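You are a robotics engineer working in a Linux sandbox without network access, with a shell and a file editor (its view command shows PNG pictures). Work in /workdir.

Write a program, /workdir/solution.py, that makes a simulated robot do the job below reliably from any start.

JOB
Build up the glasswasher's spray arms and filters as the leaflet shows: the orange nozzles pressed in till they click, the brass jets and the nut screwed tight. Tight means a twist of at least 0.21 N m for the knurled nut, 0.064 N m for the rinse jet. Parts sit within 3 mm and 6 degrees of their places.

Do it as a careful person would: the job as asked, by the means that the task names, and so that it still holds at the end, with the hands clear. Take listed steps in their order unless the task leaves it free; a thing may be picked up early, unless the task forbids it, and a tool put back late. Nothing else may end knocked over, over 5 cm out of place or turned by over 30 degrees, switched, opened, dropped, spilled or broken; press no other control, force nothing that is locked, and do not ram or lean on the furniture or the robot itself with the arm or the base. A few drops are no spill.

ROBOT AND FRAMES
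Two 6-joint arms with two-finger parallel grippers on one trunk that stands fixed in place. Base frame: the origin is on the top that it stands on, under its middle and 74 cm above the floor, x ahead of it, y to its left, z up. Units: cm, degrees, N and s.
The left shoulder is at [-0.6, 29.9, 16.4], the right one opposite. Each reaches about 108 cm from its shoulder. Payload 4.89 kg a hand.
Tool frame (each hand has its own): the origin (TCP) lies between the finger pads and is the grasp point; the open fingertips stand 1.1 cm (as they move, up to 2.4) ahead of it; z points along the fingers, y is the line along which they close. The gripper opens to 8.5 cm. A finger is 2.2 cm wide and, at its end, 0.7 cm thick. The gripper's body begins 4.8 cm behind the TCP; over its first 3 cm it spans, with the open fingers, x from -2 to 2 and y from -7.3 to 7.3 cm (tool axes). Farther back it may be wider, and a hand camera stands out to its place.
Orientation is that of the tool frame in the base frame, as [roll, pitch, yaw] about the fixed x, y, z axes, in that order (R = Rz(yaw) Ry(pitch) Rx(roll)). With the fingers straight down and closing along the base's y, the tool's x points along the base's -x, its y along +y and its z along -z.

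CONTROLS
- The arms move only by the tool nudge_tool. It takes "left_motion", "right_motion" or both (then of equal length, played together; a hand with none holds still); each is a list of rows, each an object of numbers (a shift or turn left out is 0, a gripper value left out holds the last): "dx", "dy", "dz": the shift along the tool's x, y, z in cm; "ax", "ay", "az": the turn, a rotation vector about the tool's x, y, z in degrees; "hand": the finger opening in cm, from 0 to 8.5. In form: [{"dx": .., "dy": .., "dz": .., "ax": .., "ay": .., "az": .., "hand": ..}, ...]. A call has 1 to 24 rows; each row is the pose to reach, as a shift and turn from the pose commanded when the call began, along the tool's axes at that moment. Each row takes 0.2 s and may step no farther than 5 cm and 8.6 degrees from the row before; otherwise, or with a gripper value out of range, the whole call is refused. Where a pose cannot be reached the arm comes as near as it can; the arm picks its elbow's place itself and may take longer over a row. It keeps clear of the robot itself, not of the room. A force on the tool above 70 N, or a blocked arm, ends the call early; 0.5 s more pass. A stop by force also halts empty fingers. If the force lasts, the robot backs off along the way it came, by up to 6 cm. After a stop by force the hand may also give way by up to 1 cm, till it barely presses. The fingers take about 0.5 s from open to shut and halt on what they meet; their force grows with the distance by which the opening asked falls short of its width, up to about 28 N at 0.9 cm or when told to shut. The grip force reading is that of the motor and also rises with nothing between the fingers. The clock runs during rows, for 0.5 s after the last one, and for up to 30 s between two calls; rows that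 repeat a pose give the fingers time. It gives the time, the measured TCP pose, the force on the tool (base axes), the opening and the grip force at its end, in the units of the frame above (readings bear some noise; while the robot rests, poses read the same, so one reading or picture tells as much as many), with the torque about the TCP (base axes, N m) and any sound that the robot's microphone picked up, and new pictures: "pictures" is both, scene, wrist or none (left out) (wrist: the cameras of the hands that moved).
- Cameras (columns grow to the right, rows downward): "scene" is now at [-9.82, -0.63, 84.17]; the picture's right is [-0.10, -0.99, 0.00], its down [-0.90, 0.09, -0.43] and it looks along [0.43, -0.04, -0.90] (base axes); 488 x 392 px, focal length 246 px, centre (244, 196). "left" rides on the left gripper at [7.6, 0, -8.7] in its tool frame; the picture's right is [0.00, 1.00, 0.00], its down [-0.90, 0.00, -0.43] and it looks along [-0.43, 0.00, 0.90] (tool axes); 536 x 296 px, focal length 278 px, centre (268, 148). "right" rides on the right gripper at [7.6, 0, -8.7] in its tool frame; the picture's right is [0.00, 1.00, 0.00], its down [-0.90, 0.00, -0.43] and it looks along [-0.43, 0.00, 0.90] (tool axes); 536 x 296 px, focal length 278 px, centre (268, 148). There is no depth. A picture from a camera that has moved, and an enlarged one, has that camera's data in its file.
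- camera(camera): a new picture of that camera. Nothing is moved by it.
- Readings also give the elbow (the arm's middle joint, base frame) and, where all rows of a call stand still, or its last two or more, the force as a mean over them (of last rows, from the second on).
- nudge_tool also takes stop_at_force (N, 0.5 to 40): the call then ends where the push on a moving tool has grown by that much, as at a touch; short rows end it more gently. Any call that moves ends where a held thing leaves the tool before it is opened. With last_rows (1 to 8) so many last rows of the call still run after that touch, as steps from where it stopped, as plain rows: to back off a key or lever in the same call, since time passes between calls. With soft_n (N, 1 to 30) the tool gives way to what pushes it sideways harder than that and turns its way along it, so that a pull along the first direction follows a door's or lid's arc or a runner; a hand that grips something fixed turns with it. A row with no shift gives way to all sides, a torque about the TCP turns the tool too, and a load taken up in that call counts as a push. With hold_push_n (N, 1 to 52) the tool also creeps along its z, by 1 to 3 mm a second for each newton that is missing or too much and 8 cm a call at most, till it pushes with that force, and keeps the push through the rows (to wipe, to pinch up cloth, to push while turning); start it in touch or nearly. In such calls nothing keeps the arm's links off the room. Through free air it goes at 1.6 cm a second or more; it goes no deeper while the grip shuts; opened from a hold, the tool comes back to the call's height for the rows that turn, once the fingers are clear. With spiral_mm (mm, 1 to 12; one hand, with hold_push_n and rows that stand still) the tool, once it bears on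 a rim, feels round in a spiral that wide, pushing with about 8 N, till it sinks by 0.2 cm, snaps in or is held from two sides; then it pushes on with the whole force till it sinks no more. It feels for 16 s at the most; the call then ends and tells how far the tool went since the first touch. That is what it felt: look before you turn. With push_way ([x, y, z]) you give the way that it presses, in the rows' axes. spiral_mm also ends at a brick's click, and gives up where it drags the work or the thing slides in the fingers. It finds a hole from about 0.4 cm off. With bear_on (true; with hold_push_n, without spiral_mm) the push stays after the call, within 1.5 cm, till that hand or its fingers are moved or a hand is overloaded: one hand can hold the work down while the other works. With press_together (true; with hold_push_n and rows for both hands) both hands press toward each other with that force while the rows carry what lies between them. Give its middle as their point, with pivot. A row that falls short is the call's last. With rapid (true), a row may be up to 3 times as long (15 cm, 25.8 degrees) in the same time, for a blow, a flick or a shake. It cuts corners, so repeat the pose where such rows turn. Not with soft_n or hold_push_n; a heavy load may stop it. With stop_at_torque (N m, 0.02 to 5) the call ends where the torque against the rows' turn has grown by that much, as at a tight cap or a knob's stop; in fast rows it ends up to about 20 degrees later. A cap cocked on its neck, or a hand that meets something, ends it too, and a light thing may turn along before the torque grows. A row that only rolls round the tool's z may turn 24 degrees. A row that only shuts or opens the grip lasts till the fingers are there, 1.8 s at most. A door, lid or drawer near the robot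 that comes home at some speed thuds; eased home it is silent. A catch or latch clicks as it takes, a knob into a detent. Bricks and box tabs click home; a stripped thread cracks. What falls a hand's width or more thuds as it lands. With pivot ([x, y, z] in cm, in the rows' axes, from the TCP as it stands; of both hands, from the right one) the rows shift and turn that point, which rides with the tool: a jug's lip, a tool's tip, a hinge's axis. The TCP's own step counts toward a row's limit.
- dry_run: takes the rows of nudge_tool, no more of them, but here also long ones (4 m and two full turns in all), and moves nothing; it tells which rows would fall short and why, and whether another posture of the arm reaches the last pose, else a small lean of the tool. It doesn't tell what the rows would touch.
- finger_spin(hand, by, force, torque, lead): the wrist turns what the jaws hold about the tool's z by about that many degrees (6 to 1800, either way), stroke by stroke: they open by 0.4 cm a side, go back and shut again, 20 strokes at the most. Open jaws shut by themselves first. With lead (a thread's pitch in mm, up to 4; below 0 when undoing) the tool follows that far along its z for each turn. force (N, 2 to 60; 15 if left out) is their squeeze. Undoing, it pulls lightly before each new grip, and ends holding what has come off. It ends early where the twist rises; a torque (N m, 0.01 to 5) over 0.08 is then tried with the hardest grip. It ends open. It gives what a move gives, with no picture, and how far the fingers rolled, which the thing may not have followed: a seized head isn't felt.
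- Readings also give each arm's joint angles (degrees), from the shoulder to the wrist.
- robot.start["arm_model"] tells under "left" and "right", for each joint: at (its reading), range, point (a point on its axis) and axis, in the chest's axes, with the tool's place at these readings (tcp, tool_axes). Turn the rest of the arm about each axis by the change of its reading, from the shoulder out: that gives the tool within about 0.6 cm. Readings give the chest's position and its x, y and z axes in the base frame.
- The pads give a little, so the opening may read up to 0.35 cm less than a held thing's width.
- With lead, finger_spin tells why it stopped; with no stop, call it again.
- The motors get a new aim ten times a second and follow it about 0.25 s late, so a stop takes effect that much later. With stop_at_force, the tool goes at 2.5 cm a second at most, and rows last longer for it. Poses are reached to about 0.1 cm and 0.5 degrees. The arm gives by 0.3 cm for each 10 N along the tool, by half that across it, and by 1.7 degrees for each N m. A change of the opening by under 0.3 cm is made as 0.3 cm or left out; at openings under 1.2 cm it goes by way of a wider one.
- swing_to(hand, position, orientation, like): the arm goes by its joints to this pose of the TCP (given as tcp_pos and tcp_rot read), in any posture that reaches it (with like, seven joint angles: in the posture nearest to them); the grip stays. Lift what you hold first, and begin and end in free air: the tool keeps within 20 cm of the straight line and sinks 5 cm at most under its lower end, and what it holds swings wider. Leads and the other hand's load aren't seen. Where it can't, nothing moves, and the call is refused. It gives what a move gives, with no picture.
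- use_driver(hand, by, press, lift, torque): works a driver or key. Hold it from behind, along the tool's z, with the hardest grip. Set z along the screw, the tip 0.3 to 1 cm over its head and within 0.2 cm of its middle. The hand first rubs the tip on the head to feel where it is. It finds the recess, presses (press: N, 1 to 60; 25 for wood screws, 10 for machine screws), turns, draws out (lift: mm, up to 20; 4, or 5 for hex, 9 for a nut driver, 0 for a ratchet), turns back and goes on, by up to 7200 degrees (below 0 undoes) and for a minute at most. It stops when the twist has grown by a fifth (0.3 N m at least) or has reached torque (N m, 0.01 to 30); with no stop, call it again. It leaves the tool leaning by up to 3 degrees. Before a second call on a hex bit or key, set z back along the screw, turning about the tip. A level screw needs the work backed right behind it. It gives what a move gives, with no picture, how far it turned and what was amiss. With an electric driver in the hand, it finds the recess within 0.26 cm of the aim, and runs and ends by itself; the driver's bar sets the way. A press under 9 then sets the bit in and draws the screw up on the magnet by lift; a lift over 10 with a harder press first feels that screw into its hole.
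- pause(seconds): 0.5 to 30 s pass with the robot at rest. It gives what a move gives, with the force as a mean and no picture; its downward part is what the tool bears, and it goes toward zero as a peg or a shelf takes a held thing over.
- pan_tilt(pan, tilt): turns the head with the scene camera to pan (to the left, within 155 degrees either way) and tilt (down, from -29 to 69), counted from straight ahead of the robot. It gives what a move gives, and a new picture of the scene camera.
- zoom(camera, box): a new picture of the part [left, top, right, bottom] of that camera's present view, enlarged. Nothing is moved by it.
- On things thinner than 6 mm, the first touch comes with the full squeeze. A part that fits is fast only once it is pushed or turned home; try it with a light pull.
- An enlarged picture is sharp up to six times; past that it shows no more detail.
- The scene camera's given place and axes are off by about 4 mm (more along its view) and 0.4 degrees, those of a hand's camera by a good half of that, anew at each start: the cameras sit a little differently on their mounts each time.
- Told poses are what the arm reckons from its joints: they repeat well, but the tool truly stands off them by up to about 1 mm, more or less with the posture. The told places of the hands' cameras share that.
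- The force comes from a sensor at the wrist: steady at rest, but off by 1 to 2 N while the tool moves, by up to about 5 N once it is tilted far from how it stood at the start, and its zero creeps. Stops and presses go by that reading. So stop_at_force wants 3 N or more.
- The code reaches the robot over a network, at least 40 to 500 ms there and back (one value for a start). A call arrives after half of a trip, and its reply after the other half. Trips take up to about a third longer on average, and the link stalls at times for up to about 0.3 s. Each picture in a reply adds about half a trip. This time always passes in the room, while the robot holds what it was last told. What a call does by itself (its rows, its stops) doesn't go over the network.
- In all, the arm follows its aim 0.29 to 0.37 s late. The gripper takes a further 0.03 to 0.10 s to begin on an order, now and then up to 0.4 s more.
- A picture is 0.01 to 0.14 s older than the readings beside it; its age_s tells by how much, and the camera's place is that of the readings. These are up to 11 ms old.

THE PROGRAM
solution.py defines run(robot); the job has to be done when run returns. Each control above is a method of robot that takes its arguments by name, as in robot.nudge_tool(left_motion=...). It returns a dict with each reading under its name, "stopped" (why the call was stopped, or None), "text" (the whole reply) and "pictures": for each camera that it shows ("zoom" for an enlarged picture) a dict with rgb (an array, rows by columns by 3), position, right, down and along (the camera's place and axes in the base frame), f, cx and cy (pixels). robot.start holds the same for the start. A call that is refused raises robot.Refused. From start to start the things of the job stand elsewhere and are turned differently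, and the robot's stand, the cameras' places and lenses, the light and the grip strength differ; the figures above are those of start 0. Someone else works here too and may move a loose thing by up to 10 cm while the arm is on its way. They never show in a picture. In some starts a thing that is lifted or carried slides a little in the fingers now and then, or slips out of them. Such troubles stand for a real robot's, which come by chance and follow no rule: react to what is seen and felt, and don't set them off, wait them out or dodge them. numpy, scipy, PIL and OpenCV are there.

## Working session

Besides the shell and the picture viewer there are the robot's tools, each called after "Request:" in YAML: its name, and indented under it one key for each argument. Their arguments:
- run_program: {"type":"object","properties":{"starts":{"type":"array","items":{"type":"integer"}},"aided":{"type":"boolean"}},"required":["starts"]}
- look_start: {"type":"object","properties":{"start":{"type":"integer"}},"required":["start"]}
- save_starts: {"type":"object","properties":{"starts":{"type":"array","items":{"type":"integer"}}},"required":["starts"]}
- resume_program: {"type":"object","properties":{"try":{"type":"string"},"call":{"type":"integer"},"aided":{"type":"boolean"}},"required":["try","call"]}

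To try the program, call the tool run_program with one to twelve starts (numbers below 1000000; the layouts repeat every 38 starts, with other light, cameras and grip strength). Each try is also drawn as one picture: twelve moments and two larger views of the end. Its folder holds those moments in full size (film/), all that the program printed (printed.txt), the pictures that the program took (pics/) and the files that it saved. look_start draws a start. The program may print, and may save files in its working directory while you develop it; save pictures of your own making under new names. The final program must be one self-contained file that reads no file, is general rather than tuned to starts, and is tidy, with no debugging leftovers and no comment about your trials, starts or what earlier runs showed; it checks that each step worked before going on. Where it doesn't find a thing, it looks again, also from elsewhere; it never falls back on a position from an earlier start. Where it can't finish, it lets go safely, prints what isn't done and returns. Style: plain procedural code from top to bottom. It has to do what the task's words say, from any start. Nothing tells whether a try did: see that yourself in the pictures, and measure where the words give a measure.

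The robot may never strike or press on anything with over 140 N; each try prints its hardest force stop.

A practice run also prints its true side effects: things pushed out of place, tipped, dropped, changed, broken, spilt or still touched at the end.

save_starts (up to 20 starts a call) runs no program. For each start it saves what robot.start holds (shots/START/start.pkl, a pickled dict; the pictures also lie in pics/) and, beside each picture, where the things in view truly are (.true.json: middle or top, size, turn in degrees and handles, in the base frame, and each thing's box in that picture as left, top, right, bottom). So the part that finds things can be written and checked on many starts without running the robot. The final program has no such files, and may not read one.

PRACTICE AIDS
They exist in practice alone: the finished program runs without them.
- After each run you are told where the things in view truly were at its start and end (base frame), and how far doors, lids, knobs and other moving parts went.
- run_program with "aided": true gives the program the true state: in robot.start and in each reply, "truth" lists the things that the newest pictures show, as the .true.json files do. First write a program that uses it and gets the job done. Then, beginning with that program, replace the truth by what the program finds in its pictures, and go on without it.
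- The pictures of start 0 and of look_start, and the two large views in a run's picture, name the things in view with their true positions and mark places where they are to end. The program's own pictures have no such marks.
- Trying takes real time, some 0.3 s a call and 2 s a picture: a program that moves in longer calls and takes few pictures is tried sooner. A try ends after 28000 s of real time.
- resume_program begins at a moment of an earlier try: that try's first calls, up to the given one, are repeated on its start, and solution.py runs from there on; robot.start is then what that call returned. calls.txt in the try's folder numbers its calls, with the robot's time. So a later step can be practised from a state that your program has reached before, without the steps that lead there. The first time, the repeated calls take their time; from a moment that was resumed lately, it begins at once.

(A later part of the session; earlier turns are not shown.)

```bash
cd /workdir; sed -n 1,330p dev/p7_job.py
```

```text
# ---------------------------------------------------------------- looking closely

def reseat():
    for name in SEATS:
        if name in SEATED:
            WORLD[name] = dict(kind=PARTS[name], pose=seat_of(name) @ SEATED[name])


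def over_its_place(name, pose, within):
    return SEATS[name][0] in ("plate", *SEATED) and length((pose - seat_of(name))[:2, 3]) < within


def calibrate_hand(robot, hand):
    """Find how a hand's camera sits on its mount, from the plate seen all round; gives the plate's pose."""
    point, views = carry(WORLD["plate"]["pose"], (0, 0, 7)), []
    for yaw, tilt in ((-150, 0), (-90, 10), (-30, -25), (0, 15), (30, 0), (90, -10), (150, 0)):
        tool = looking_at(point, yaw + 10 * unrest("plate"), tilt, 26)
        if clearance(hand, tool, hand_balls(8.5), obstacles(hand)) > 1:
            travel(robot, hand, tool)
            views.append(close_up(robot, hand, point, 12))
    if len(views) < 3:
        raise Setback("there is no room to look at the plate")
    plate = dict(kind="plate", pose=fit(views, "plate", WORLD["plate"]["pose"], [0.6, 0.6, 0, 0, 0, 1], 1.5)[0])
    calibrate(views, [(plate, [0.5, 0.5, 0.03, 0.03, 0.03, 1])])
    if fit(views, "plate", plate["pose"], [0.1, 0.1, 0, 0, 0, 0.1], 0)[1] < 0.4:
        raise Setback("the pictures of the plate don't agree")
    return plate["pose"]


def first_survey(robot):
    """Find the board, the leaflet and the plate, correct all three cameras on the plate, and find the parts."""
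    LENS.clear()
    view = overview(robot, RANDOM.uniform(-12, 12) if "plate" in TRIES else 0.0)
    SURVEYS[:] = [view]
    find_board(view)
    find_leaflet(view)
    find_plate(view)
    left, right = (calibrate_hand(robot, hand) for hand in SIDE)
    if length(left[:3, 3] - right[:3, 3]) > 0.5:
        raise Setback("the two hands don't agree on where the plate is")
    WORLD["plate"]["pose"] = left @ from_twist(to_twist(inverse(left) @ right) / 2)
    calibrate([view], [(WORLD["plate"], [0.01] * 6), (WORLD["board"], [1, 1, 0.03, 0.03, 0.03, 1])])
    find_leaflet(view)
    assign(view, list(PARTS))


def survey_again(robot):
    """Find the plate and the loose parts anew, but for one just measured; hidden ones are taken to have stayed."""
    view = overview(robot)
    SURVEYS[1:] = [view]
    pose, match = best_fit([view], "plate", WORLD["plate"]["pose"], [0.4, 0.4, 0, 0, 0, 1], 1.0, solids_of(SEATED))
    log("survey plate", rd(to_twist(inverse(WORLD["plate"]["pose"]) @ pose)), rd(match))  #D
    if match < 0.5:
        find_plate(view)
    elif length(pose[:3, 3] - WORLD["plate"]["pose"][:3, 3]) > 0.3:
        WORLD["plate"]["pose"] = pose
    reseat()
    loose = [name for name in PARTS if name not in SEATED and not WORLD.get(name, {}).pop("measured", False)]
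    before = [WORLD[name] for name in loose if name in WORLD]
    before = [thing for thing in before if credit(view, thing["kind"], place_of(thing)[None])[0]]
    view["expected"] = KDTree(np.vstack([changes(view, SURVEYS[0]), *map(place_of, before)])[:, :2])
    if loose:
        assign(view, loose)
    for thing in before:
        missing = [name for name in loose if name not in WORLD and PARTS[name] == thing["kind"]]
        if missing and all(length(place_of(thing) - place_of(WORLD[name])) > 1.3 for name in PARTS if name in WORLD):
            WORLD[missing[0]] = thing
    log("survey", {n: rd(place_of(WORLD[n]), 1) + [rd(WORLD[n].get("match", 0))] if n in WORLD else None for n in loose})  #D


def search(robot, name):
    """Take a known part of the same kind, or else look for it in odd poses, and then with the hands' cameras."""
    for other in PARTS:
        if PARTS[other] == PARTS[name] and other in WORLD and other not in SEATED:
            WORLD[name] = WORLD.pop(other)
            return
    REFUTED.clear()
    for pose in hunches(SURVEYS[-1], name)[:6]:
        WORLD[name] = dict(kind=PARTS[name], pose=pose)
        log("hunch")  #D
        if confirmed(robot, name):
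            return
    points = np.array([(x, y, floor_at((x, y, 0))) for x in range(-2, 59, 14) for y in range(-45, 46, 15)], float)
    for point in sorted(points, key=lambda one: length(one - WORLD["plate"]["pose"][:3, 3])):
        try:
            views = list(look_round(robot, point, 11, 27))
        except Setback:
            continue
        for view in views:
            assign(view, [name], (point, 11))
            if name in WORLD and confirmed(robot, name):
                return
    raise Setback("the %s is nowhere to be seen" % PARTS[name])


def confirmed(robot, name):
    """Whether a close look finds a part where it is taken to be; if not, that place is forgotten."""
    try:
        locate(robot, name)
    except Setback:
        del WORLD[name]
    return name in WORLD


def locate(robot, name, hand=None):
    """Measure a loose part from two sides, if possible with this hand."""
    kind, point = PARTS[name], place_of(WORLD[name])
    views = list(look_round(robot, point, size_of(kind) + 1.2, 18 + size_of(kind) / 2, name, hand))
    if not views:
        raise Setback("there is no room to look at the %s" % kind)
    pose, match = measure(views, name)
    if not over_its_place(name, pose, 0.5):
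        match *= elbow_room(kind, pose, [other for other in (*SEATED, *ARMS) if other in WORLD and other != name])
    log("located", name, rd(carry(pose, middle_of(kind))), rd(lean_of(pose)), rd(match))  #D
    if match < 0.7: keep("loc_%04d" % READ["clock"], dict(views=views, name=name, world=WORLD, lens=LENS))  #D
    WORLD[name]["measured"] = match > 0.7
    if match < (0.55 if kind in HUES else 0.65):
        REFUTED.append((kind, point))
        raise Setback("the %s is not where it was" % kind)
    WORLD[name]["pose"] = pose
    for other in set(PARTS) & set(WORLD) - {name, *SEATED}:
        if PARTS[other] == kind and length(place_of(WORLD[other]) - place_of(WORLD[name])) < 1.1:
            del WORLD[other]


def look_again(robot, hand, name):
    """A part's pose as the hand sees it from where it is, unless something stands before it."""
    thing = WORLD[name]
    kind, pose, point = thing["kind"], thing["pose"], place_of(thing)
    thing["measured"] = False
    view, blockers = close_up(robot, hand, point, size_of(kind) + 0.8), neighbours(name, point)
    if len(seen_edges(view, kind, pose, blockers)[0]) < 0.45 * len(seen_edges(view, kind, pose)[0]):
        log("again hidden")  #D
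        return pose
    spread = on_the_level(pose, 0.2, 1.0 if "holes" in SHAPES[kind] else 3.0)
    pose, match = best_fit([view], kind, pose, spread + np.r_[[0.02] * 3, 0.3, 0.3, 0], 0.5, blockers)
    log("again", rd(to_twist(inverse(thing["pose"]) @ pose)), rd(match))  #D
    if match < 0.5:
        raise Setback("the %s has moved" % kind)
    return pose


def check_hold(robot, hand):
    """Measure how the held part sits in the fingers; tells whether it was plainly seen."""
    name, in_hand = HELD[hand]
    kind, pose = PARTS[name], tool_now(hand) @ in_hand
    view = close_up(robot, hand, carry(pose, middle_of(kind)), min(size_of(kind), 6.0) + 0.8)
    for slack in (1, 2.5):
        spread = [0.3 * slack, 0.12, 0.2 * slack, 1, 5 * slack, 0.5 * ("holes" in SHAPES[kind])]
        seen, match = best_fit([view], kind, pose, spread, 0.7 * slack)
        log("hold", rd(to_twist(inverse(pose) @ seen)), rd(match))  #D
        if match > 0.55:
            HELD[hand] = name, inverse(tool_now(hand)) @ seen
            return True
    return False


def refit(views, name, point, spread, reach):
    """Fit the plate, or a part on it, anew."""
    thing, blockers = WORLD[name], neighbours(name, point, 16)
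    for hand, (held, in_hand) in HELD.items():
        blockers += placed(SHAPES[PARTS[held]]["solids"], tool_now(hand) @ in_hand)
    pose, match = best_fit(views, thing["kind"], thing["pose"], spread, reach, blockers)
    log("refit", name, rd(carry(pose @ inverse(thing["pose"]), point) - point, 3), rd(to_twist(inverse(thing["pose"]) @ pose)[3:]), rd(match))  #D
    if match < 0.45:
        raise Setback("the %s is not where it was" % thing["kind"])
    thing["pose"] = pose
    if "holes" in SHAPES[thing["kind"]]:
        SEATED[name] = turn("z", heading((inverse(seat_of(name)) @ pose)[:3, 0]))


def check_seat(robot, hand, name):
    """Measure the thing that takes a part: first as a whole, then close round the part's place."""
    carrier, _, rim, _ = SEATS[name]
    mouth = (0, 0, rim + SHAPES[PARTS[name]]["low"])
    point = carry(seat_of(name), mouth)
    view = close_up(robot, hand, point, 12)
    refit([view], "plate", point, [0.4, 0.4, 0, 0, 0, 0.5], 1.0)
    reseat()
    loose = carrier != "plate"
    if loose:
        refit([view], carrier, point, [0.15, 0.15, 0.05, 0.5, 0.5, 1.5], 0.6)
    point = carry(seat_of(name), mouth)
    view = close_up(robot, hand, point, 3.2)
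    refit([view], carrier, point, [0.15, 0.15, 0.02 * loose, 0.1 * loose, 0.1 * loose, 0.1], 0.35)


def seen_in_place(robot, hand, name):
    """Whether the hand's camera shows a part where it is taken to sit."""
    kind, pose, point = PARTS[name], WORLD[name]["pose"], place_of(WORLD[name])
    view = close_up(robot, hand, point, min(size_of(kind), 6.0) + 1.0)
    spread = [0.15, 0.15, 0.05, 1, 1, 1.0 * ("holes" in SHAPES[kind])]
    seen, match = best_fit([view], kind, pose, spread, 0.4, neighbours(name, point))
    off = to_twist(inverse(pose) @ seen)
    log("in place?", name, rd(off), rd(match))  #D
    return match > 0.5 and length(off[:3]) < 0.4 and length(off[3:]) < 5


# ---------------------------------------------------------------- picking up and setting down

def close_on(robot, hand, tool, kind):
    """Feel the last bit of the way to a grip, and shut the fingers."""
    slide(robot, hand, tool @ shift(z=-2.5), 1.5)
    if feel_toward(robot, hand, tool, 5, 0.25) or length((tool_now(hand) - tool)[:3, 3]) > 0.35:
        log("  short by", rd(to_twist(inverse(tool) @ tool_now(hand))), READ[hand + "_wrist_force"])  #D
        BUMPED.append(tool)
        raise Setback("the fingers did not get round the %s" % kind)
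    set_fingers(robot, hand, 0)
    log("  shut", opening_now(hand))  #D
    if not grips_something(hand):
        raise Setback("the fingers missed the %s" % kind)


def lift_clear(robot, hand):
    """Raise the held part straight up, off the spindle or out of a recess if it is there."""
    name, in_hand = HELD[hand]
    pose, rise = tool_now(hand) @ in_hand, 3.0
    if over_its_place(name, pose, 2.5):
        rise = max(rise, SEATS[name][3] + 2 - (pose - seat_of(name))[2, 3])
    if feel_toward(robot, hand, shift(z=rise) @ AIM[hand], 18, 0.45):
        let_go(robot, hand)
        raise Setback("the %s is held fast" % PARTS[name])


def pick_up(robot, name, move):
    hand = move["hand"]
    log("PLAN", name, hand, "final" if move["final"] else rd(move["goal"][:3, 3]), "lean", rd(lean_of(move["goal"]), 0), "slant", rd(180 - lean_of(move["pose"] @ move["grip"]), 0), rd(180 - lean_of(move["goal"] @ move["grip"]), 0), "spare", move["spare"], "cost", rd(move["cost"]), "width", rd(move["width"]))  #D
    set_fingers(robot, hand, move["width"] + move["spare"])
    travel(robot, hand, move["pose"] @ move["grip"] @ shift(z=-5))
    WORLD[name]["pose"] = look_again(robot, hand, name) @ inverse(WORLD[name]["pose"]) @ move["pose"]
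    close_on(robot, hand, WORLD[name]["pose"] @ move["grip"], PARTS[name])
    HELD[hand] = name, inverse(move["grip"])
    if way_out(name).any():
        feel_toward(robot, hand, shift(*way_out(name)) @ AIM[hand], 10, 0.2)
    lift_clear(robot, hand)


def let_go(robot, hand):
    name, in_hand = HELD.pop(hand)
    WORLD[name]["pose"] = tool_now(hand) @ in_hand
    set_fingers(robot, hand, opening_now(hand) + 0.7)
    slide(robot, hand, AIM[hand] @ shift(z=-5), 0.5)


def set_down(robot, hand, goal):
    travel(robot, hand, shift(z=3) @ goal @ inverse(HELD[hand][1]))
    planned = goal @ inverse(HELD[hand][1])
    if lean_of(goal) < 1:
        check_hold(robot, hand)
    tool = goal @ inverse(HELD[hand][1])
    if angle(tool[:3, 2], planned[:3, 2]) > 12:
        tool = planned
    slide(robot, hand, shift(z=2.5) @ tool, 0.8)
    if not feel_toward(robot, hand, shift(z=0.5) @ tool, 4, 0.2):
        feel_toward(robot, hand, shift(z=-0.5) @ tool, 3, 0.06)
    log("set down", rd(tool_now(hand)[2, 3] - tool[2, 3]))  #D
    let_go(robot, hand)


def make_room(robot, name):
    """Move the nearest loose part that can be gripped away from one that can't."""
    point = place_of(WORLD[name])
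    gaps = {other: distances(point[None], packed(solids_of([other])))[0]
            for other in PARTS if other in WORLD and other != name and other not in SEATED}
    for other in sorted(gaps, key=lambda one: gaps[one] + 2 * unrest(name)):
        if gaps[other] < 9:
            locate(robot, other)
            move = plan_move(other, False)
            if move:
                pick_up(robot, other, move)
                return set_down(robot, move["hand"], move["goal"])
    raise Setback("there is no room to grip the %s" % PARTS[name])


# ---------------------------------------------------------------- putting a part in its place

def beside(hand, name, tool):
    """A free pose near one over a part's place, from which the camera sees that place past the fingers."""
    balls, pack = carried_balls(hand, opening_now(hand)), obstacles(hand)
    level = turn("z", heading(tool[:3, 1]) - 90)
    offsets = [(2.5, y, 2.5) for y in (4.5, -4.5)] * ("holes" in SHAPES[PARTS[name]])
    offsets = offsets or [(size_of(PARTS[name]) / 2 + 0.5, y, z) for z in (2.5, 4, 6) for y in (0, 2, -2)]
    options = [shift(*carry(level, offset)) @ tool for offset in offsets]
    return max(options, key=lambda pose: min(1.0, clearance(hand, pose, balls, pack)) + unrest(name) / 4)


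def touch_down(robot, hand, name, tool, force):
    """Lower a held part till the push has grown by a force; gives how far it then is over its place."""
    rim = SEATS[name][2]
    for low, step in ((rim + 0.3, 0.2), (rim - 0.6, 0.06), (0.3, 0.25), (-0.8, 0.06)):
        drop = AIM[hand][2, 3] - tool[2, 3] - low
        if drop > 0.15 and feel_toward(robot, hand, shift(z=-drop) @ AIM[hand], force, step):
            break
    log("  at", rd(tool_now(hand)[:3, 3] - tool[:3, 3], 3), READ[hand + "_wrist_force"])  #D
    return tool_now(hand)[2, 3] - tool[2, 3]


def drop_in(robot, hand, name, tool):
    """Lower a loosely fitting part into its place, feeling round where it sticks; tells whether it got there."""
    height, felt_round = np.inf, False
    for _ in range(8):
        before, height = height, touch_down(robot, hand, name, tool, 6)
        if height < 0.25:
            return height > -0.6
        if before - height < 0.1:
            if felt_round:
                break
            felt_round = True
            send(robot, hand, [AIM[hand]] * 2, hold_push_n=8, spiral_mm=3, push_way=(-AIM[hand][2, :3]).tolist())
    return False


def work_in(robot, hand, name, tool):
    """Work a nozzle into its hole with small turns, and only then press it hard; tells whether it went in."""
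    start, in_hand, snaps, rest = AIM[hand], HELD[hand][1], len(HEARD), READ[hand + "_wrist_force"][2]
    inside = 0.6 - 0.035 * abs(SEATS[name][1][0, 3])  # the arm rocks, the more the farther out it is pressed
    trail = []  #D
    for depth in np.arange(0.3, 2.6, 0.15):
        turns = [in_hand @ turn("z", degrees) @ inverse(in_hand) for degrees in (6, 12, 6, 0, -6, -12, -6, 0, 0, 0)]
        send(robot, hand, [shift(z=-depth) @ start @ one for one in turns])
        height, push = tool_now(hand)[2, 3] - tool[2, 3], READ[hand + "_wrist_force"][2] - rest
        trail.append("%.2f:%.0f" % (height, push))  #D
        if len(HEARD) > snaps or push > (24 if height < inside else 7):
            break
    log("  worked", *trail, "snap" * (len(HEARD) > snaps))  #D
    slide(robot, hand, shift(z=0.1) @ tool_now(hand))
    return len(HEARD) > snaps or -0.3 < height < inside
```

```bash
cd /workdir; sed -n 331,640p dev/p7_job.py
```

```text
def start_thread(robot, hand, name, tool):
    """Set a screwed part on its thread, if need be with a turn back and forth; a light pull tells whether it took."""
    in_hand = HELD[hand][1]
    for wiggle in ((), (0, 6, 12, 18, 12, 6, 0, -6, -12, -18, -18)):
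        height = touch_down(robot, hand, name, tool, 3)
        if height > PROUD[PARTS[name]] + 0.25:
            break
        if wiggle:
            send(robot, hand, [shift(z=-0.13) @ AIM[hand] @ in_hand @ turn("z", a) @ inverse(in_hand) for a in wiggle])
            log("  wiggled", rd(tool_now(hand)[2, 3] - tool[2, 3]), READ[hand + "_wrist_force"])  #D
        stopped = feel_toward(robot, hand, shift(z=0.6) @ AIM[hand], 4, 0.06)
        log("  thread taken", stopped, len(wiggle), rd(tool_now(hand)[2, 3] - tool[2, 3] - height), READ[hand + "_wrist_force"])  #D
        if stopped and tool_now(hand)[2, 3] - tool[2, 3] < height + 0.25:
            return True
    return False


def insert(robot, hand, goal):
    """Bring the held part into its place; a nozzle is pressed in and a thread is started before it is let go."""
    name, snaps = HELD[hand][0], len(HEARD)
    kind, free, spin = PARTS[name], SEATS[name][3], inverse(seat_of(name)) @ goal
    put_in = start_thread if kind in THREADS else work_in if kind in PROUD else drop_in
    for attempt in range(6):
        travel(robot, hand, beside(hand, name, shift(z=free) @ seat_of(name) @ spin @ inverse(HELD[hand][1])))
        if not check_hold(robot, hand):
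            raise Setback("the %s is askew in the fingers" % kind)
        check_seat(robot, hand, name)
        aside = carry(turn("z", 137 * attempt), (0.04 * min(attempt, 3), 0, 0))
        tool = shift(*aside) @ seat_of(name) @ spin @ inverse(HELD[hand][1])
        if clearance(hand, shift(z=0.3) @ tool, hand_balls(opening_now(hand)), obstacles(hand)) < -0.1:
            raise Setback("the %s has slid too far in the fingers" % kind)
        slide(robot, hand, shift(z=free + 2) @ tool, 1.5)
        slide(robot, hand, shift(z=free + 0.8) @ tool, 1.0)
        send(robot, hand, line(AIM[hand], shift(z=free + 0.3) @ tool, 0.2) + [shift(z=free + 0.3) @ tool])
        if kind in PROUD:
            line_up(robot, hand, AIM[hand], carry(HELD[hand][1], (0, 0, SHAPES[kind]["low"])))
        if put_in(robot, hand, name, tool):
            break
        lift_clear(robot, hand)
    else:
        raise Setback("the %s won't go in" % kind)
    SEATED[name] = shift(z=0 if kind == "wash nozzle" and len(HEARD) > snaps else PROUD.get(kind, 0))
    let_go(robot, hand)
    reseat()
    if not seen_in_place(robot, hand, name):
        del SEATED[name]
        raise Setback("the %s is not seen in its place" % kind)


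def press_till_snap(robot, hand):
    """Press down in small steps till a snap is heard or the push is firm; tells whether it snapped."""
    start, snaps, rest = AIM[hand], len(HEARD), READ[hand + "_wrist_force"][2]
    for depth in np.arange(0.3, 1.9, 0.15):
        send(robot, hand, [shift(z=-depth) @ start] * 2)
        if len(HEARD) > snaps or READ[hand + "_wrist_force"][2] - rest > 24:
            break
    log("  pressed", rd(depth), rd(tool_now(hand)[:3, 3] - start[:3, 3]), READ[hand + "_wrist_force"], len(HEARD) - snaps)  #D
    slide(robot, hand, shift(z=0.1) @ tool_now(hand))
    return len(HEARD) > snaps


# ---------------------------------------------------------------- making parts fast

def come_over(robot, name, tips, width, sweep_=0):
    """Bring the better placed hand over a point for its fingertips, with room to turn; gives the hand and its goal."""
    options = []
    for hand, yaw in itertools.product(SIDE, range(0, 360, 15 if "tubes" in SHAPES[PARTS[name]] else 180)):
        tool, pack = tips @ downward(yaw) @ shift(z=-fingertip(width)), obstacles(hand, without=[name])
        cost = awkwardness(hand, tool, width, 1.6, (), pack) + unrest(name) + length((tool - AIM[hand])[:3, 3]) / 50
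        if cost < np.inf:
            turned = [tool @ turn("z", a) for a in np.linspace(-sweep_, sweep_, 9)]
            cost += sum(clearance(hand, pose, hand_balls(width + 1.6), pack) < 0.03 for pose in turned)
            options.append((cost, hand, tool))
    if not options:
        raise Setback("there is no room over the %s" % PARTS[name])
    _, hand, tool = min(options, key=lambda option: option[0])
    set_fingers(robot, hand, width + 1.6)
    travel(robot, hand, tool @ shift(z=-5))
    return hand, tool


def press_home(robot, name):
    """Press on a nozzle with shut fingertips till it snaps in or is felt to be home."""
    hand, tool = come_over(robot, name, seat_of(name) @ shift(z=SHAPES[PARTS[name]]["high"]), 0)
    tool = shift(*(look_again(robot, hand, name) - WORLD[name]["pose"])[:2, 3]) @ tool
    set_fingers(robot, hand, 0)
    slide(robot, hand, shift(z=1.5) @ tool, 1.5)
    touched = feel_toward(robot, hand, shift(z=-0.6) @ tool, 4, 0.08)
    home = touched and (press_till_snap(robot, hand) or tool_now(hand)[2, 3] - tool[2, 3] < 0.15)
    log("  press home", touched, home, rd(tool_now(hand)[2, 3] - tool[2, 3]))  #D
    slide(robot, hand, shift(z=5) @ tool, 1.0)
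    if not home:
        raise Setback("a nozzle did not click in")
    SEATED[name] = shift()


def twist_held(robot, hand, twist):
    """Grip what lies between the fingers and turn it by degrees, up to a twist; gives the twist that it held."""
    start, width, rest = AIM[hand], opening_now(hand), READ[hand + "_wrist_torque"][2]
    set_fingers(robot, hand, 0)
    for degrees in np.arange(1.0, 24, 1.0):
        send(robot, hand, [start @ turn("z", degrees)] * 3)
        reached = READ[hand + "_wrist_torque"][2] - rest
        if reached >= twist:
            break
    log("  twist", degrees, rd(reached), "rest", rest)  #D
    set_fingers(robot, hand, width)
    return reached


def screw_home(robot, name):
    """Screw a started part in till the twist rises, and check its depth and that it is tight."""
    kind, half_width, lowest = PARTS[name], GRIPS[PARTS[name]][0], GRIPS[PARTS[name]][3]
    hand, tool = come_over(robot, name, seat_of(name) @ shift(z=lowest), 2 * half_width, 100)
    tool = shift(*(look_again(robot, hand, name) - WORLD[name]["pose"])[:2, 3]) @ tool
    height = SEATED[name][2, 3]
    slide(robot, hand, shift(z=height + 2) @ tool, 1.5)
    if feel_toward(robot, hand, shift(z=height) @ tool, 5, 0.25):
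        raise Setback("the fingers met something on the way to the %s" % kind)
    down = height == 0
    for _ in range(7):
        twist = twist_held(robot, hand, THREADS[kind][1]) if down else 0.0
        if twist >= THREADS[kind][1]:
            print("%s: tight at %.2f N m" % (name, twist))
            SEATED[name] = shift()
            return slide(robot, hand, AIM[hand] @ shift(z=-5), 1.0)
        turns = np.clip(height / PITCH + 1, 1, 5)
        reply = note(robot.finger_spin(hand=hand, by=float(360 * turns), lead=10 * PITCH, torque=THREADS[kind][0]))
        resync(hand)
        height = AIM[hand][2, 3] - tool[2, 3]
        log("  spun", rd(AIM[hand][:3, 3] - tool[:3, 3]), rd(joints_now(hand)[5]), READ[hand + "_wrist_force"])  #D
        SEATED[name], down = shift(z=max(0, height)), reply["stopped"] and height < 0.6 * PROUD[kind]
        if height < 0:
            slide(robot, hand, shift(z=-height) @ AIM[hand])
    raise Setback("the %s did not come tight" % kind)


def straighten(robot, name):
    """Pinch an arm near its end, so that it turns within its play to where the leaflet shows it."""
    end = max((8.15, -8.15), key=lambda x: -carry(seat_of(name), (x, 0, 0))[0])
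    width = 2 * GRIPS[PARTS[name]][0]
    hand, tool = come_over(robot, name, seat_of(name) @ shift(end, 0, 0.3), width)
    close_on(robot, hand, tool, PARTS[name])
    set_fingers(robot, hand, width + 1.6)
    slide(robot, hand, AIM[hand] @ shift(z=-5), 1.0)


# ---------------------------------------------------------------- the job

def height_in_place(name):
    """How far over its place a part sits, if it is in it; else None."""
    off = inverse(seat_of(name)) @ WORLD[name]["pose"]
    turned = "holes" in SHAPES[PARTS[name]] and abs(off[1, 0]) > 0.1
    if length(off[:2, 3]) < 0.4 and lean_of(off) < 5 and off[2, 3] < PROUD.get(PARTS[name], 0) + 0.25 and not turned:
        return max(0.01, off[2, 3]) if PARTS[name] in PROUD else 0.0
    return None


def bring(robot, name):
    """Make one move that brings a part nearer to its place."""
    if name not in WORLD:
        search(robot, name)
    move = plan_move(name, True)
    locate(robot, name, move and move["hand"])
    if height_in_place(name) is not None:
        SEATED[name] = shift(z=height_in_place(name))
        return reseat()
    move = plan_move(name, True)
    if not move:
        return make_room(robot, name)
    pick_up(robot, name, move)
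    (insert if move["final"] else set_down)(robot, move["hand"], move["goal"])


def fit_part(robot, name):
    for _ in range(6):
        if name not in SEATED:
            bring(robot, name)
    if name not in SEATED:
        raise Setback("the %s could not be brought to its place" % PARTS[name])
    if PARTS[name] in THREADS:
        screw_home(robot, name)
    elif SEATED[name][2, 3]:
        press_home(robot, name)
    reseat()
    DONE.add(name)
    checkpoint(name)  #D


def free_hands(robot):
    """After a setback, set down what is still held and draw both hands back."""
    for hand in SIDE:
        if hand in HELD and not grips_something(hand):
            name, in_hand = HELD.pop(hand)
            WORLD[name]["pose"] = AIM[hand] @ in_hand
            if not over_its_place(name, WORLD[name]["pose"], 2):
                del WORLD[name]
        if hand in HELD:
            name, in_hand = HELD[hand]
            lift_clear(robot, hand)
            pose = WORLD[name]["pose"]
            foot = np.r_[pose[:2, 3], carry(pose, part_balls(PARTS[name])[:, :3])[:, 2].min()]
            rest = shift(*-foot) @ pose if "tubes" in SHAPES[PARTS[name]] else np.eye(4)
            way = dict(grip=inverse(in_hand), width=opening_now(hand), rest=rest)
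            goal = best_release(hand, name, way, free_spots(name), {one: obstacles(one) for one in SIDE})[1]
            set_down(robot, hand, pose if goal is None else goal)
        elif AIM[hand][2, 3] < 25:
            if grips_something(hand):
                set_fingers(robot, hand, opening_now(hand) + 0.7)
            back = AIM[hand] @ shift(z=-4)
            feel_toward(robot, hand, back if joints_for(hand, back) is not None else shift(z=4) @ AIM[hand], 15, 0.45)


def recover(robot, name):
    """Free the hands and find everything anew; a part last had near its place is first looked for there."""
    free_hands(robot)
    near = name in WORLD and name in PARTS and name not in SEATED and over_its_place(name, WORLD[name]["pose"], 2)
    survey_again(robot)
    if near:
        elsewhere = WORLD.get(name)
        for height in (PROUD.get(PARTS[name], 0), SEATS[name][2]):
            WORLD[name] = dict(kind=PARTS[name], pose=seat_of(name) @ shift(z=height))
            if confirmed(robot, name):
                return
        if elsewhere:
            WORLD[name] = elsewhere


def persist(robot, name, step, *arguments):
    """Do a step, putting things in order and trying afresh after each setback; tells whether it was done."""
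    upset, deadline = False, READ["clock"] + 2400
    for _ in range(12):
        try:
            if upset:
                recover(robot, name) if "plate" in WORLD and name != "plate" else free_hands(robot)
                upset = False
            step(robot, *arguments)
            return True
        except (Setback, robot.Refused, LookupError, ValueError) as setback:
            print("%s: %s" % (name, setback))
            log("SETBACK", name, setback, "" if isinstance(setback, Setback) else __import__("traceback").format_exc())  #D
            TRIES[name], upset = TRIES.get(name, 0) + 1, True
        if READ["clock"] > deadline:
            break
    return False


def arms_askew(robot):
    """Measure the plate and both arms anew; gives the arms that stand turned from their places."""
    point = carry(WORLD["plate"]["pose"], (0, 0, 8))
    views = list(look_round(robot, point, 14, 28))
    refit(views, "plate", point, [0.4, 0.4, 0, 0, 0, 0.5], 1.0)
    reseat()
    for arm in ARMS:
        refit(views, arm, point, [0.15, 0.15, 0.05, 0.5, 0.5, 1.5], 0.6)
    reseat()
    log("arms", [rd(heading(SEATED[arm][:3, 0])) for arm in ARMS])  #D
    return [arm for arm in ARMS if abs(heading(SEATED[arm][:3, 0])) > 1.0]


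def review(robot):
    """Look over the finished work: set the arms straight, and note which parts are not seen in their places."""
    for _ in range(3):
        askew = arms_askew(robot)
        if not askew:
            break
        for arm in askew:
            straighten(robot, arm)
    screw_home(robot, "knurled nut")
    unseen = [name for name in PARTS if name not in COVERED]
    for view in look_round(robot, carry(WORLD["plate"]["pose"], (0, 0, 8)), 14, 28):
        unseen = [name for name in unseen if not seen_in_place(robot, view["camera"], name)]
    for name in unseen:
        views = look_round(robot, place_of(WORLD[name]), 3, 22, name)
        if not any(seen_in_place(robot, view["camera"], name) for view in views):
            del SEATED[name]
            DONE.remove(name)


def begin(robot):
    note(robot.start)
    for hand in SIDE:
        FIRST[hand] = as_view(robot.start["pictures"][hand], hand)
        AIM[hand], ASKED[hand] = tool_now(hand), opening_now(hand)


def raise_hands(robot):
    for hand in SIDE:
        slide(robot, hand, shift(z=max(0, 45 - AIM[hand][2, 3])) @ AIM[hand])


def finish(robot):
    free_hands(robot)
    for hand in SIDE:
        park(robot, hand)


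COVERED = ("bearing ring", "spacer sleeve", "thrust washer")
ORDER = (["overflow pipe", "filter cup", "fine sieve", "bearing ring", "wash arm"]
         + ["wash nozzle %d" % i for i in range(1, 7)] + ["spacer sleeve", "rinse arm", "thrust washer", "knurled nut"]
         + ["rinse jet %d" % i for i in range(1, 5)])
```

```bash
cd /workdir; for s in 20 21 22 23 24 25; do echo "== $s"; grep -v "tight at" runs/047_start$s/printed.txt; tail -n 1 runs/047_start$s/calls.txt | cut -c1-100; done; cat tmp/seq.py; cat tmp/ends.py; cat tmp/v.py | head -50
```

```text
== 20
Clicks heard: 6
All parts are in their places.
942 2651.3 s nudge_tool
== 21
wash arm: the wash arm has moved
wash nozzle 1: the fingers missed the wash nozzle
wash nozzle 2: the fingers did not get round the wash nozzle
wash nozzle 4: the fingers missed the wash nozzle
rinse jet 2: the rinse jet slipped from the fingers
Clicks heard: 6
All parts are in their places.
1065 2971.3 s nudge_tool
== 22
wash nozzle 5: the wash nozzle slipped from the fingers
spacer sleeve: the spacer sleeve is not where it was
spacer sleeve: the spacer sleeve is not where it was
spacer sleeve: the spacer sleeve is not where it was
spacer sleeve: the spacer sleeve is not where it was
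spacer sleeve: the spacer sleeve is not where it was
Clicks heard: 6
All parts are in their places.
1494 4446.3 s nudge_tool
== 23
fine sieve: the fingers missed the fine sieve
wash nozzle 1: the fingers missed the wash nozzle
wash nozzle 1: the fingers missed the wash nozzle
wash nozzle 3: the wash nozzle slipped from the fingers
wash nozzle 6: the fingers did not get round the wash nozzle
wash nozzle 6: the fingers did not get round the wash nozzle
rinse jet 4: no free way for the left arm
rinse jet 4: no free way for the left arm
Clicks heard: 6
All parts are in their places.
1122 3109.3 s nudge_tool
== 24
filter cup: the filter cup slipped from the fingers
rinse jet 3: the rinse jet slipped from the fingers
rinse jet 4: the rinse jet slipped from the fingers
Clicks heard: 6
All parts are in their places.
1102 3145.8 s nudge_tool
== 25
bearing ring: the bearing ring slipped from the fingers
wash nozzle 3: the fingers missed the wash nozzle
wash nozzle 3: the wash nozzle slipped from the fingers
wash nozzle 5: the fingers missed the wash nozzle
wash nozzle 5: the fingers missed the wash nozzle
wash nozzle 5: the fingers missed the wash nozzle
thrust washer: the thrust washer slipped from the fingers
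Clicks heard: 6
All parts are in their places.
1212 3596.1 s nudge_tool
__name__='x'
import sys; A=sys.argv[1:]; sys.argv=sys.argv[:1]
exec(open('tmp/h.py').read())
run,t0,t1=A[0],float(A[1]),float(A[2])
T,fs=zooms(run); ims=[]
for t,f in zip(T,fs):
    if t0<=t<=t1:
        j=json.load(open(f))
        if j['position'][2]<70:
            im=np.array(Image.open(f[:-5]+'.png').convert('RGB')); im=(255*(im/255)**.75).astype('u1'); im=cv2.resize(im,None,fx=.5,fy=.5,interpolation=cv2.INTER_AREA); cv2.putText(im,'%.0f'%t,(4,14),0,.5,(255,255,0),1); ims.append(im)
print(len(ims)); sheet(ims[:48],6)
import sys,glob,json,numpy as np,cv2
from PIL import Image
ims=[]
for d in sorted(glob.glob('runs/%s_start*'%sys.argv[1])):
    calls=[l.split() for l in open(d+'/calls.txt')]
    fs=sorted([f for f in glob.glob(d+'/pics/*.json') if 'true' not in f],key=lambda f:int(f.split('/')[-1].split('_')[0]))
    # widest hand pictures late in the run = the look round the finished work
    late=[(json.load(open(f))['f'],k,f) for k,f in enumerate(fs[-45:])]
    fmin=min(l[0] for l in late); wide=[l[2] for l in late if l[0]<fmin*1.4][-2:]
    for f in wide:
        im=np.array(Image.open(f[:-5]+'.png').convert('RGB')); im=(255*(im/255)**.75).astype('u1'); cv2.putText(im,d[-7:],(4,18),0,.6,(255,255,0),2); ims.append(im)
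h=max(i.shape[0] for i in ims); w=max(i.shape[1] for i in ims); cols=3; R=(len(ims)+cols-1)//cols; W=np.zeros((h*R,w*cols,3),'u1')
for k,i in enumerate(ims): W[k//cols*h:k//cols*h+i.shape[0],k%cols*w:k%cols*w+i.shape[1]]=i
Image.fromarray(W).save('tmp/m.png')
__name__='x'
exec(open('/workdir/tmp/h.py').read()); exec(open('/workdir/tmp/q.py').read())
from collections import Counter
for f in sorted(glob.glob('tmp/case_%s*.pkl'%(ARG+[''])[0])):
    W,S,name=pickle.load(open(f,'rb')); WORLD.clear(); WORLD.update(W); SEATED.clear(); SEATED.update(S); TRIES.clear()
    t=time.time(); n=len(list(ways_to_shift(name))); t1=time.time()-t; o='%s %s ways %d %.1fs'%(f,name,n,t1)
    for k in range(4):
        t=time.time(); m=plan_move(name,True)
        if not m:
            o+=' FAIL %.0fs'%(time.time()-t); C=Counter()
            for way in ways_to_shift(name):
                for hand in SIDE:
                    w=why(hand,way['pose']@way['grip'],way['width']+.6,name); C['ok' if w!='reach' and w[0]>.03 else w if w=='reach' else w[1:]]+=1
            o+=str(C.most_common(6)); break
        o+=' | %s slant %.0f w %.1f cost %.1f -> %s lean %.0f (%.0fs)'%(m['hand'],180-lean_of(m['pose']@m['grip']),m['width'],m['cost'],rd(m['goal'][:3,3],1),lean_of(m['goal']),time.time()-t)
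        if k==0: o+=' middle in tool %s'%rd(carry(inverse(m['grip']),middle_of(PARTS[name]))-(0,0,fingertip(m['width'])))
        WORLD[name]['pose']=m['goal']
        if m['final']: break
    print(o,flush=True)
```

```bash
cd /workdir; cat dev/p4_vision.py
```

```text
# ---------------------------------------------------------------- fitting shapes to pictures

def outline(core, radius):
    """Points round a sweep's core, each with its outward direction."""
    count = 3 if radius < 0.3 else 6 if radius < 1.3 else 9
    if core.any():
        count = 2 if radius < 0.5 else 4
    points, outward = [], []
    for quarter in range(4):
        angles = (quarter + (np.arange(count) + 0.5) / count) * np.pi / 2
        corner = core * np.sign([np.cos(angles[0]), np.sin(angles[0])])
        points += [corner] * count
        outward += [(np.cos(a), np.sin(a)) for a in angles]
        following = corner * ((-1, 1), (1, -1))[quarter % 2]
        span = length(following - corner)
        along = 0 if span == 0 else int(2.5 * np.sqrt(span)) + 1
        points += [corner + (following - corner) * (i + 0.5) / along for i in range(along)]
        outward += [(np.cos((quarter + 1) * np.pi / 2), np.sin((quarter + 1) * np.pi / 2))] * along
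    return np.array(points), np.array(outward)


def sweep_edges(profile, core, pose, eye):
    """Points, tangents, outward directions and outline flags of the edges that face an eye."""
    eye = carry(inverse(pose), eye)
    base, out = outline(core, profile[1:-1, 0].max())
    steps = np.diff(profile, axis=0)
    slopes = np.c_[steps[:, 1], -steps[:, 0]] / length(steps)[:, None]
    rims = np.dstack([base + profile[:, :1, None] * out, np.repeat(profile[:, 1:], len(out), 1)])
    normals = np.dstack([slopes[:, :1, None] * out, np.repeat(slopes[:, 1:], len(out), 1)])
    facing = ((eye - rims[:-1]) * normals).sum(2)
    before, after = facing[:-1] > 0, facing[1:] > 0
    convex = (steps[:-1, 0] * steps[1:, 1] - steps[:-1, 1] * steps[1:, 0] > 0)[:, None]
    shown = np.where(convex, before | after, before & after)
    tangents = np.broadcast_to(np.c_[-out[:, 1], out[:, 0], np.zeros(len(out))], rims[1:-1].shape)
    edges = [(rims[1:-1][shown], tangents[shown], (normals[:-1] + normals[1:])[shown], (before != after)[shown])]
    for band in range(1, len(steps) - 1):
        if slopes[band, 0] > 0.5 and length(steps[band]) > 0.3:
            for k in np.flatnonzero(facing[band] * np.roll(facing[band], 1) < 0):
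                share = facing[band, k] / (facing[band, k] - facing[band, k - 1])
                ends = rims[band:band + 2, k] * (1 - share) + rims[band:band + 2, k - 1] * share
                count = int(5 * np.sqrt(length(steps[band])))
                edges.append((ends[0] + (ends[1] - ends[0]) * (np.arange(count)[:, None] + 0.5) / count,
                              np.tile(ends[1] - ends[0], (count, 1)), np.tile(normals[band, k], (count, 1)),
                              np.ones(count, bool)))
    points, tangents, outward, flags = (np.concatenate(column) for column in zip(*edges))
    return carry(pose, points), tangents @ pose[:3, :3].T, outward @ pose[:3, :3].T, flags


def seen_edges(view, kind, pose, blockers=(), anywhere=False):
    """A shape's unhidden edge points in its own frame, their pixels, their normals there and outline flags."""
    shape = SHAPES[kind]
    camera = inverse(pose) @ eye_pose(view)
    points, tangents, outward, flags = (np.concatenate(column) for column in zip(
        *(sweep_edges(*one, camera[:3, 3]) for one in shape["sweeps"])))
    rays = camera[:3, 3] - points
    rays /= length(rays)[:, None]
    reach = np.arange(40) * (0.1 + 0.007 * np.arange(40)) + 0.2
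    pack = packed(shape["solids"] + placed(list(blockers), inverse(pose)))
    depth = distances((points + reach[:, None, None] * rays).reshape(-1, 3), pack).reshape(len(reach), -1).min(0)
    across = np.cross(tangents, rays)
    across = (across * np.sign((across * outward).sum(1))[:, None]) @ camera[:3, :2]
    pixels = project(view, carry(pose, points))
    inside = ((pixels > 3) & (pixels < np.array(view["rgb"].shape[1::-1]) - 4)).all(1)
    shown = (depth > -0.05) & (inside | anywhere) & (length(across) > 1e-3)
    return points[shown], pixels[shown], across[shown] / length(across[shown])[:, None], flags[shown]


def smoothed(view, blur):
    cache = view.setdefault("cache", {})
    if blur not in cache:
        cache[blur] = cv2.GaussianBlur(view["rgb"], (0, 0), blur)
    return cache[blur]


def ramp(values, low, high):
    return np.clip((values - low) / (high - low), 0, 1)


HUES = {"wash nozzle": (10, 29), "rinse jet": (33, 56), "thrust washer": (-14, 7), "fine sieve": (100, 155),
        "board": (200, 232)}
DARK = ("spacer sleeve", "knurled nut")


def tint(kind, rgb):
    """A measure that is higher on this kind of thing than round it."""
    if kind in HUES:
        hue, saturation, _ = np.moveaxis(cv2.cvtColor(rgb + 3, cv2.COLOR_RGB2HSV), -1, 0)
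        low, high = HUES[kind]
        off = np.abs((hue - (low + high) / 2 + 180) % 360 - 180) - (high - low) / 2
        return ramp(off, 5, -1) * ramp(saturation, 0.3, 0.55)
    if kind in DARK:
        return -np.log(rgb.max(-1) + 10)
    return np.log(rgb[..., 0] + 10) * (kind not in ("overflow pipe", "filter cup", "leaflet"))


def edge_table(view, kind, pixels, normals, flags, step, half=20):
    """For each edge point, how much each place along its normal looks like that edge."""
    image = smoothed(view, 0.7 * step)
    offsets = np.arange(-half - 1, half + 2) * step
    profiles = 0
    for aside in (-1.5, 0, 1.5):
        grid = pixels[:, None] + offsets[:, None] * normals[:, None] + aside * step * normals[:, None, ::-1] * (-1, 1)
        profiles = profiles + cv2.remap(image, grid.astype("f4"), None, cv2.INTER_LINEAR,
                                        borderMode=cv2.BORDER_REPLICATE) / 3
    level = ndimage.uniform_filter1d(profiles.mean(2), 9, axis=1)[:, 1:-1] + 30
    contrast = length(profiles[:, 2:] - profiles[:, :-2]) / level
    table = contrast / (contrast + 0.15)
    shade = tint(kind, profiles)
    fall = shade[:, :-2] - shade[:, 2:]
    table += 0.5 * flags[:, None] * fall / (np.abs(fall) + 0.2)
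    return table - ndimage.uniform_filter1d(table, 15, axis=1) * 0.7, contrast


def edge_slopes(view, pose, points, normals):
    """Pixels by which edges move along their normals for a twist of the thing, and for one of the camera."""
    own = inverse(eye_pose(view)) @ pose
    seen = carry(own, points)
    pull = view["f"] / seen[:, 2:] * np.c_[normals, -(normals * seen[:, :2]).sum(1) / seen[:, 2]]
    turned = pull @ own[:3, :3]
    return (np.c_[turned, np.radians(np.cross(points, turned))], -np.c_[pull, np.radians(np.cross(seen, pull))])


def nearest_peaks(table, contrast, within):
    """Offsets of the edges nearest to the model's, and how far each is to be trusted."""
    half = table.shape[1] // 2
    peaks = (contrast >= np.roll(contrast, 1, 1)) & (contrast > np.roll(contrast, -1, 1))
    worth = np.where(peaks, table, 0) * np.exp(-0.5 * ((np.arange(2 * half + 1) - half) / within) ** 2)
    best, rows = worth[:, 1:-1].argmax(1) + 1, np.arange(len(table))
    a, b, c = (contrast[rows, best + i] for i in (-1, 0, 1))
    offsets = best - half + np.clip(0.5 * (a - c) / np.minimum(a - 2 * b + c, -1e-6), -0.5, 0.5)
    return offsets, np.clip(worth[rows, best], 0, 0.3) / 0.3


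def edge_data(view, kind, pose, step, blockers):
    points, pixels, normals, flags = seen_edges(view, kind, pose, list(blockers) + view.get("blockers", []))
    if len(points) < 8:
        return None
    table, contrast = edge_table(view, kind, pixels, normals, flags, step)
    return (table, contrast, np.where(flags, 1.0, 0.6), *(s / step for s in edge_slopes(view, pose, points, normals)))


def pixel_scale(view, pose):
    return view["f"] / max(1.0, carry(inverse(eye_pose(view)), pose[:3, 3])[2])


def fit(views, kind, pose, spread, reach, blockers=(), stray=0.0):
    """The pose that best explains the views' edges, the least share of edges found in a view, and their weight.

    spread is how far each part of the twist is expected to be off, reach how far the edges may be, in cm.
    """
    spread, start = np.array(spread, float) + 1e-6, pose
    pose = pose @ from_twist(RANDOM.normal(0, spread * stray))
    for share in (1.0, 0.5, 0.25) if reach else ():
        data = [edge_data(view, kind, pose, max(1, round(pixel_scale(view, pose) * reach * share / 14)), blockers)
                for view in views]
        if not any(data):
            break
        table, _, weights, slopes, _ = (np.concatenate(column) for column in zip(*filter(None, data)))
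        so_far, rows = to_twist(inverse(start) @ pose), np.arange(len(table))
        mean, scatter = np.zeros(6), np.diag((spread * share) ** 2)
        for blur in (3, 2.5, 2, 1.5, 1.2, 1, 0.7, 0.7):
            twists = np.r_[[mean], RANDOM.multivariate_normal(mean, scatter, 250, method="eigh")]
            places = np.clip(np.rint(twists @ slopes.T).astype(int) + 20, 0, 40)
            scores = ndimage.gaussian_filter1d(table, blur, axis=1)[rows, places] @ weights / weights.sum()
            best = twists[np.argsort(0.002 * (((twists + so_far) / spread) ** 2).sum(1) - scores)[:25]]
            mean, scatter = best.mean(0), 0.75 * np.cov(best.T) + 0.25 * scatter
        pose = pose @ from_twist(mean)
    for within in (3.0, 2.0, 1.5, 1.5):
        data = [edge_data(view, kind, pose, 1 + (pixel_scale(view, pose) > 70), blockers) for view in views]
        if not any(data):
            break
        table, contrast, weights, slopes, _ = (np.concatenate(column) for column in zip(*filter(None, data)))
        offsets, trust = nearest_peaks(table, contrast, within)
        weighted = slopes.T * weights * trust / 10
        pose = pose @ from_twist(np.linalg.solve(weighted @ slopes + np.diag(spread ** -2),
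                                                 weighted @ offsets - to_twist(inverse(start) @ pose) / spread ** 2))
    found = [(nearest_peaks(one[0], one[1], 1.5)[1] @ one[2], one[2].sum()) if one else (0, 1) for one in data]
    return pose, min(seen / due for seen, due in found), sum(seen - 0.45 * due for seen, due in found)


def best_fit(views, kind, pose, spread, reach, blockers=()):
    """The best of several fits from different beginnings, as (pose, match)."""
    fits = [fit(views, kind, pose, np.array(spread) / 3, reach / 4, blockers)]
    for attempt in range(12):
        fits.append(fit(views, kind, pose, spread, reach / (1 + attempt % 2), blockers, min(1.0, attempt // 2 / 2)))
        best = max(fits, key=lambda one: one[2])
        if attempt >= 2 and best[1] > 0.82:
            break
    keepfit(views, kind, pose, spread, reach, blockers, best)  #D
    return best[:2]


def calibrate(views, things):
    """Correct the cameras' told poses, and the poses of things, till all views agree."""
    cameras = sorted({view["camera"] for view in views})
    spread = np.concatenate([spread for _, spread in things] + [[0.25] * 3 + [0.25] * 3] * len(cameras)) + 1e-6
    so_far = np.zeros(len(spread))
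    for step, within in ((3, 6), (3, 4), (2, 4), (2, 3), (1, 3), (1, 2), (1, 1.5), (1, 1.5)):
        matrix, vector = np.diag(spread ** -2), -so_far / spread ** 2
        for view in views:
            for i, (thing, _) in enumerate(things):
                data = edge_data(view, thing["kind"], thing["pose"], step, ())
                if data:
                    offsets, trust = nearest_peaks(data[0], data[1], within)
                    slopes = np.zeros((len(offsets), len(spread)))
                    j = len(things) + cameras.index(view["camera"])
                    slopes[:, 6 * i:6 * i + 6], slopes[:, 6 * j:6 * j + 6] = data[3:]
                    weighted = slopes.T * data[2] * trust / 10
                    matrix, vector = matrix + weighted @ slopes, vector + weighted @ offsets
        change = np.linalg.solve(matrix, vector)
        so_far += change
        twists = [from_twist(twist) for twist in change.reshape(-1, 6)]
        for (thing, _), twist in zip(things, twists):
            thing["pose"] = thing["pose"] @ twist
        for camera, twist in zip(cameras, twists[len(things):]):
            LENS[camera] = LENS.get(camera, np.eye(4)) @ twist
```

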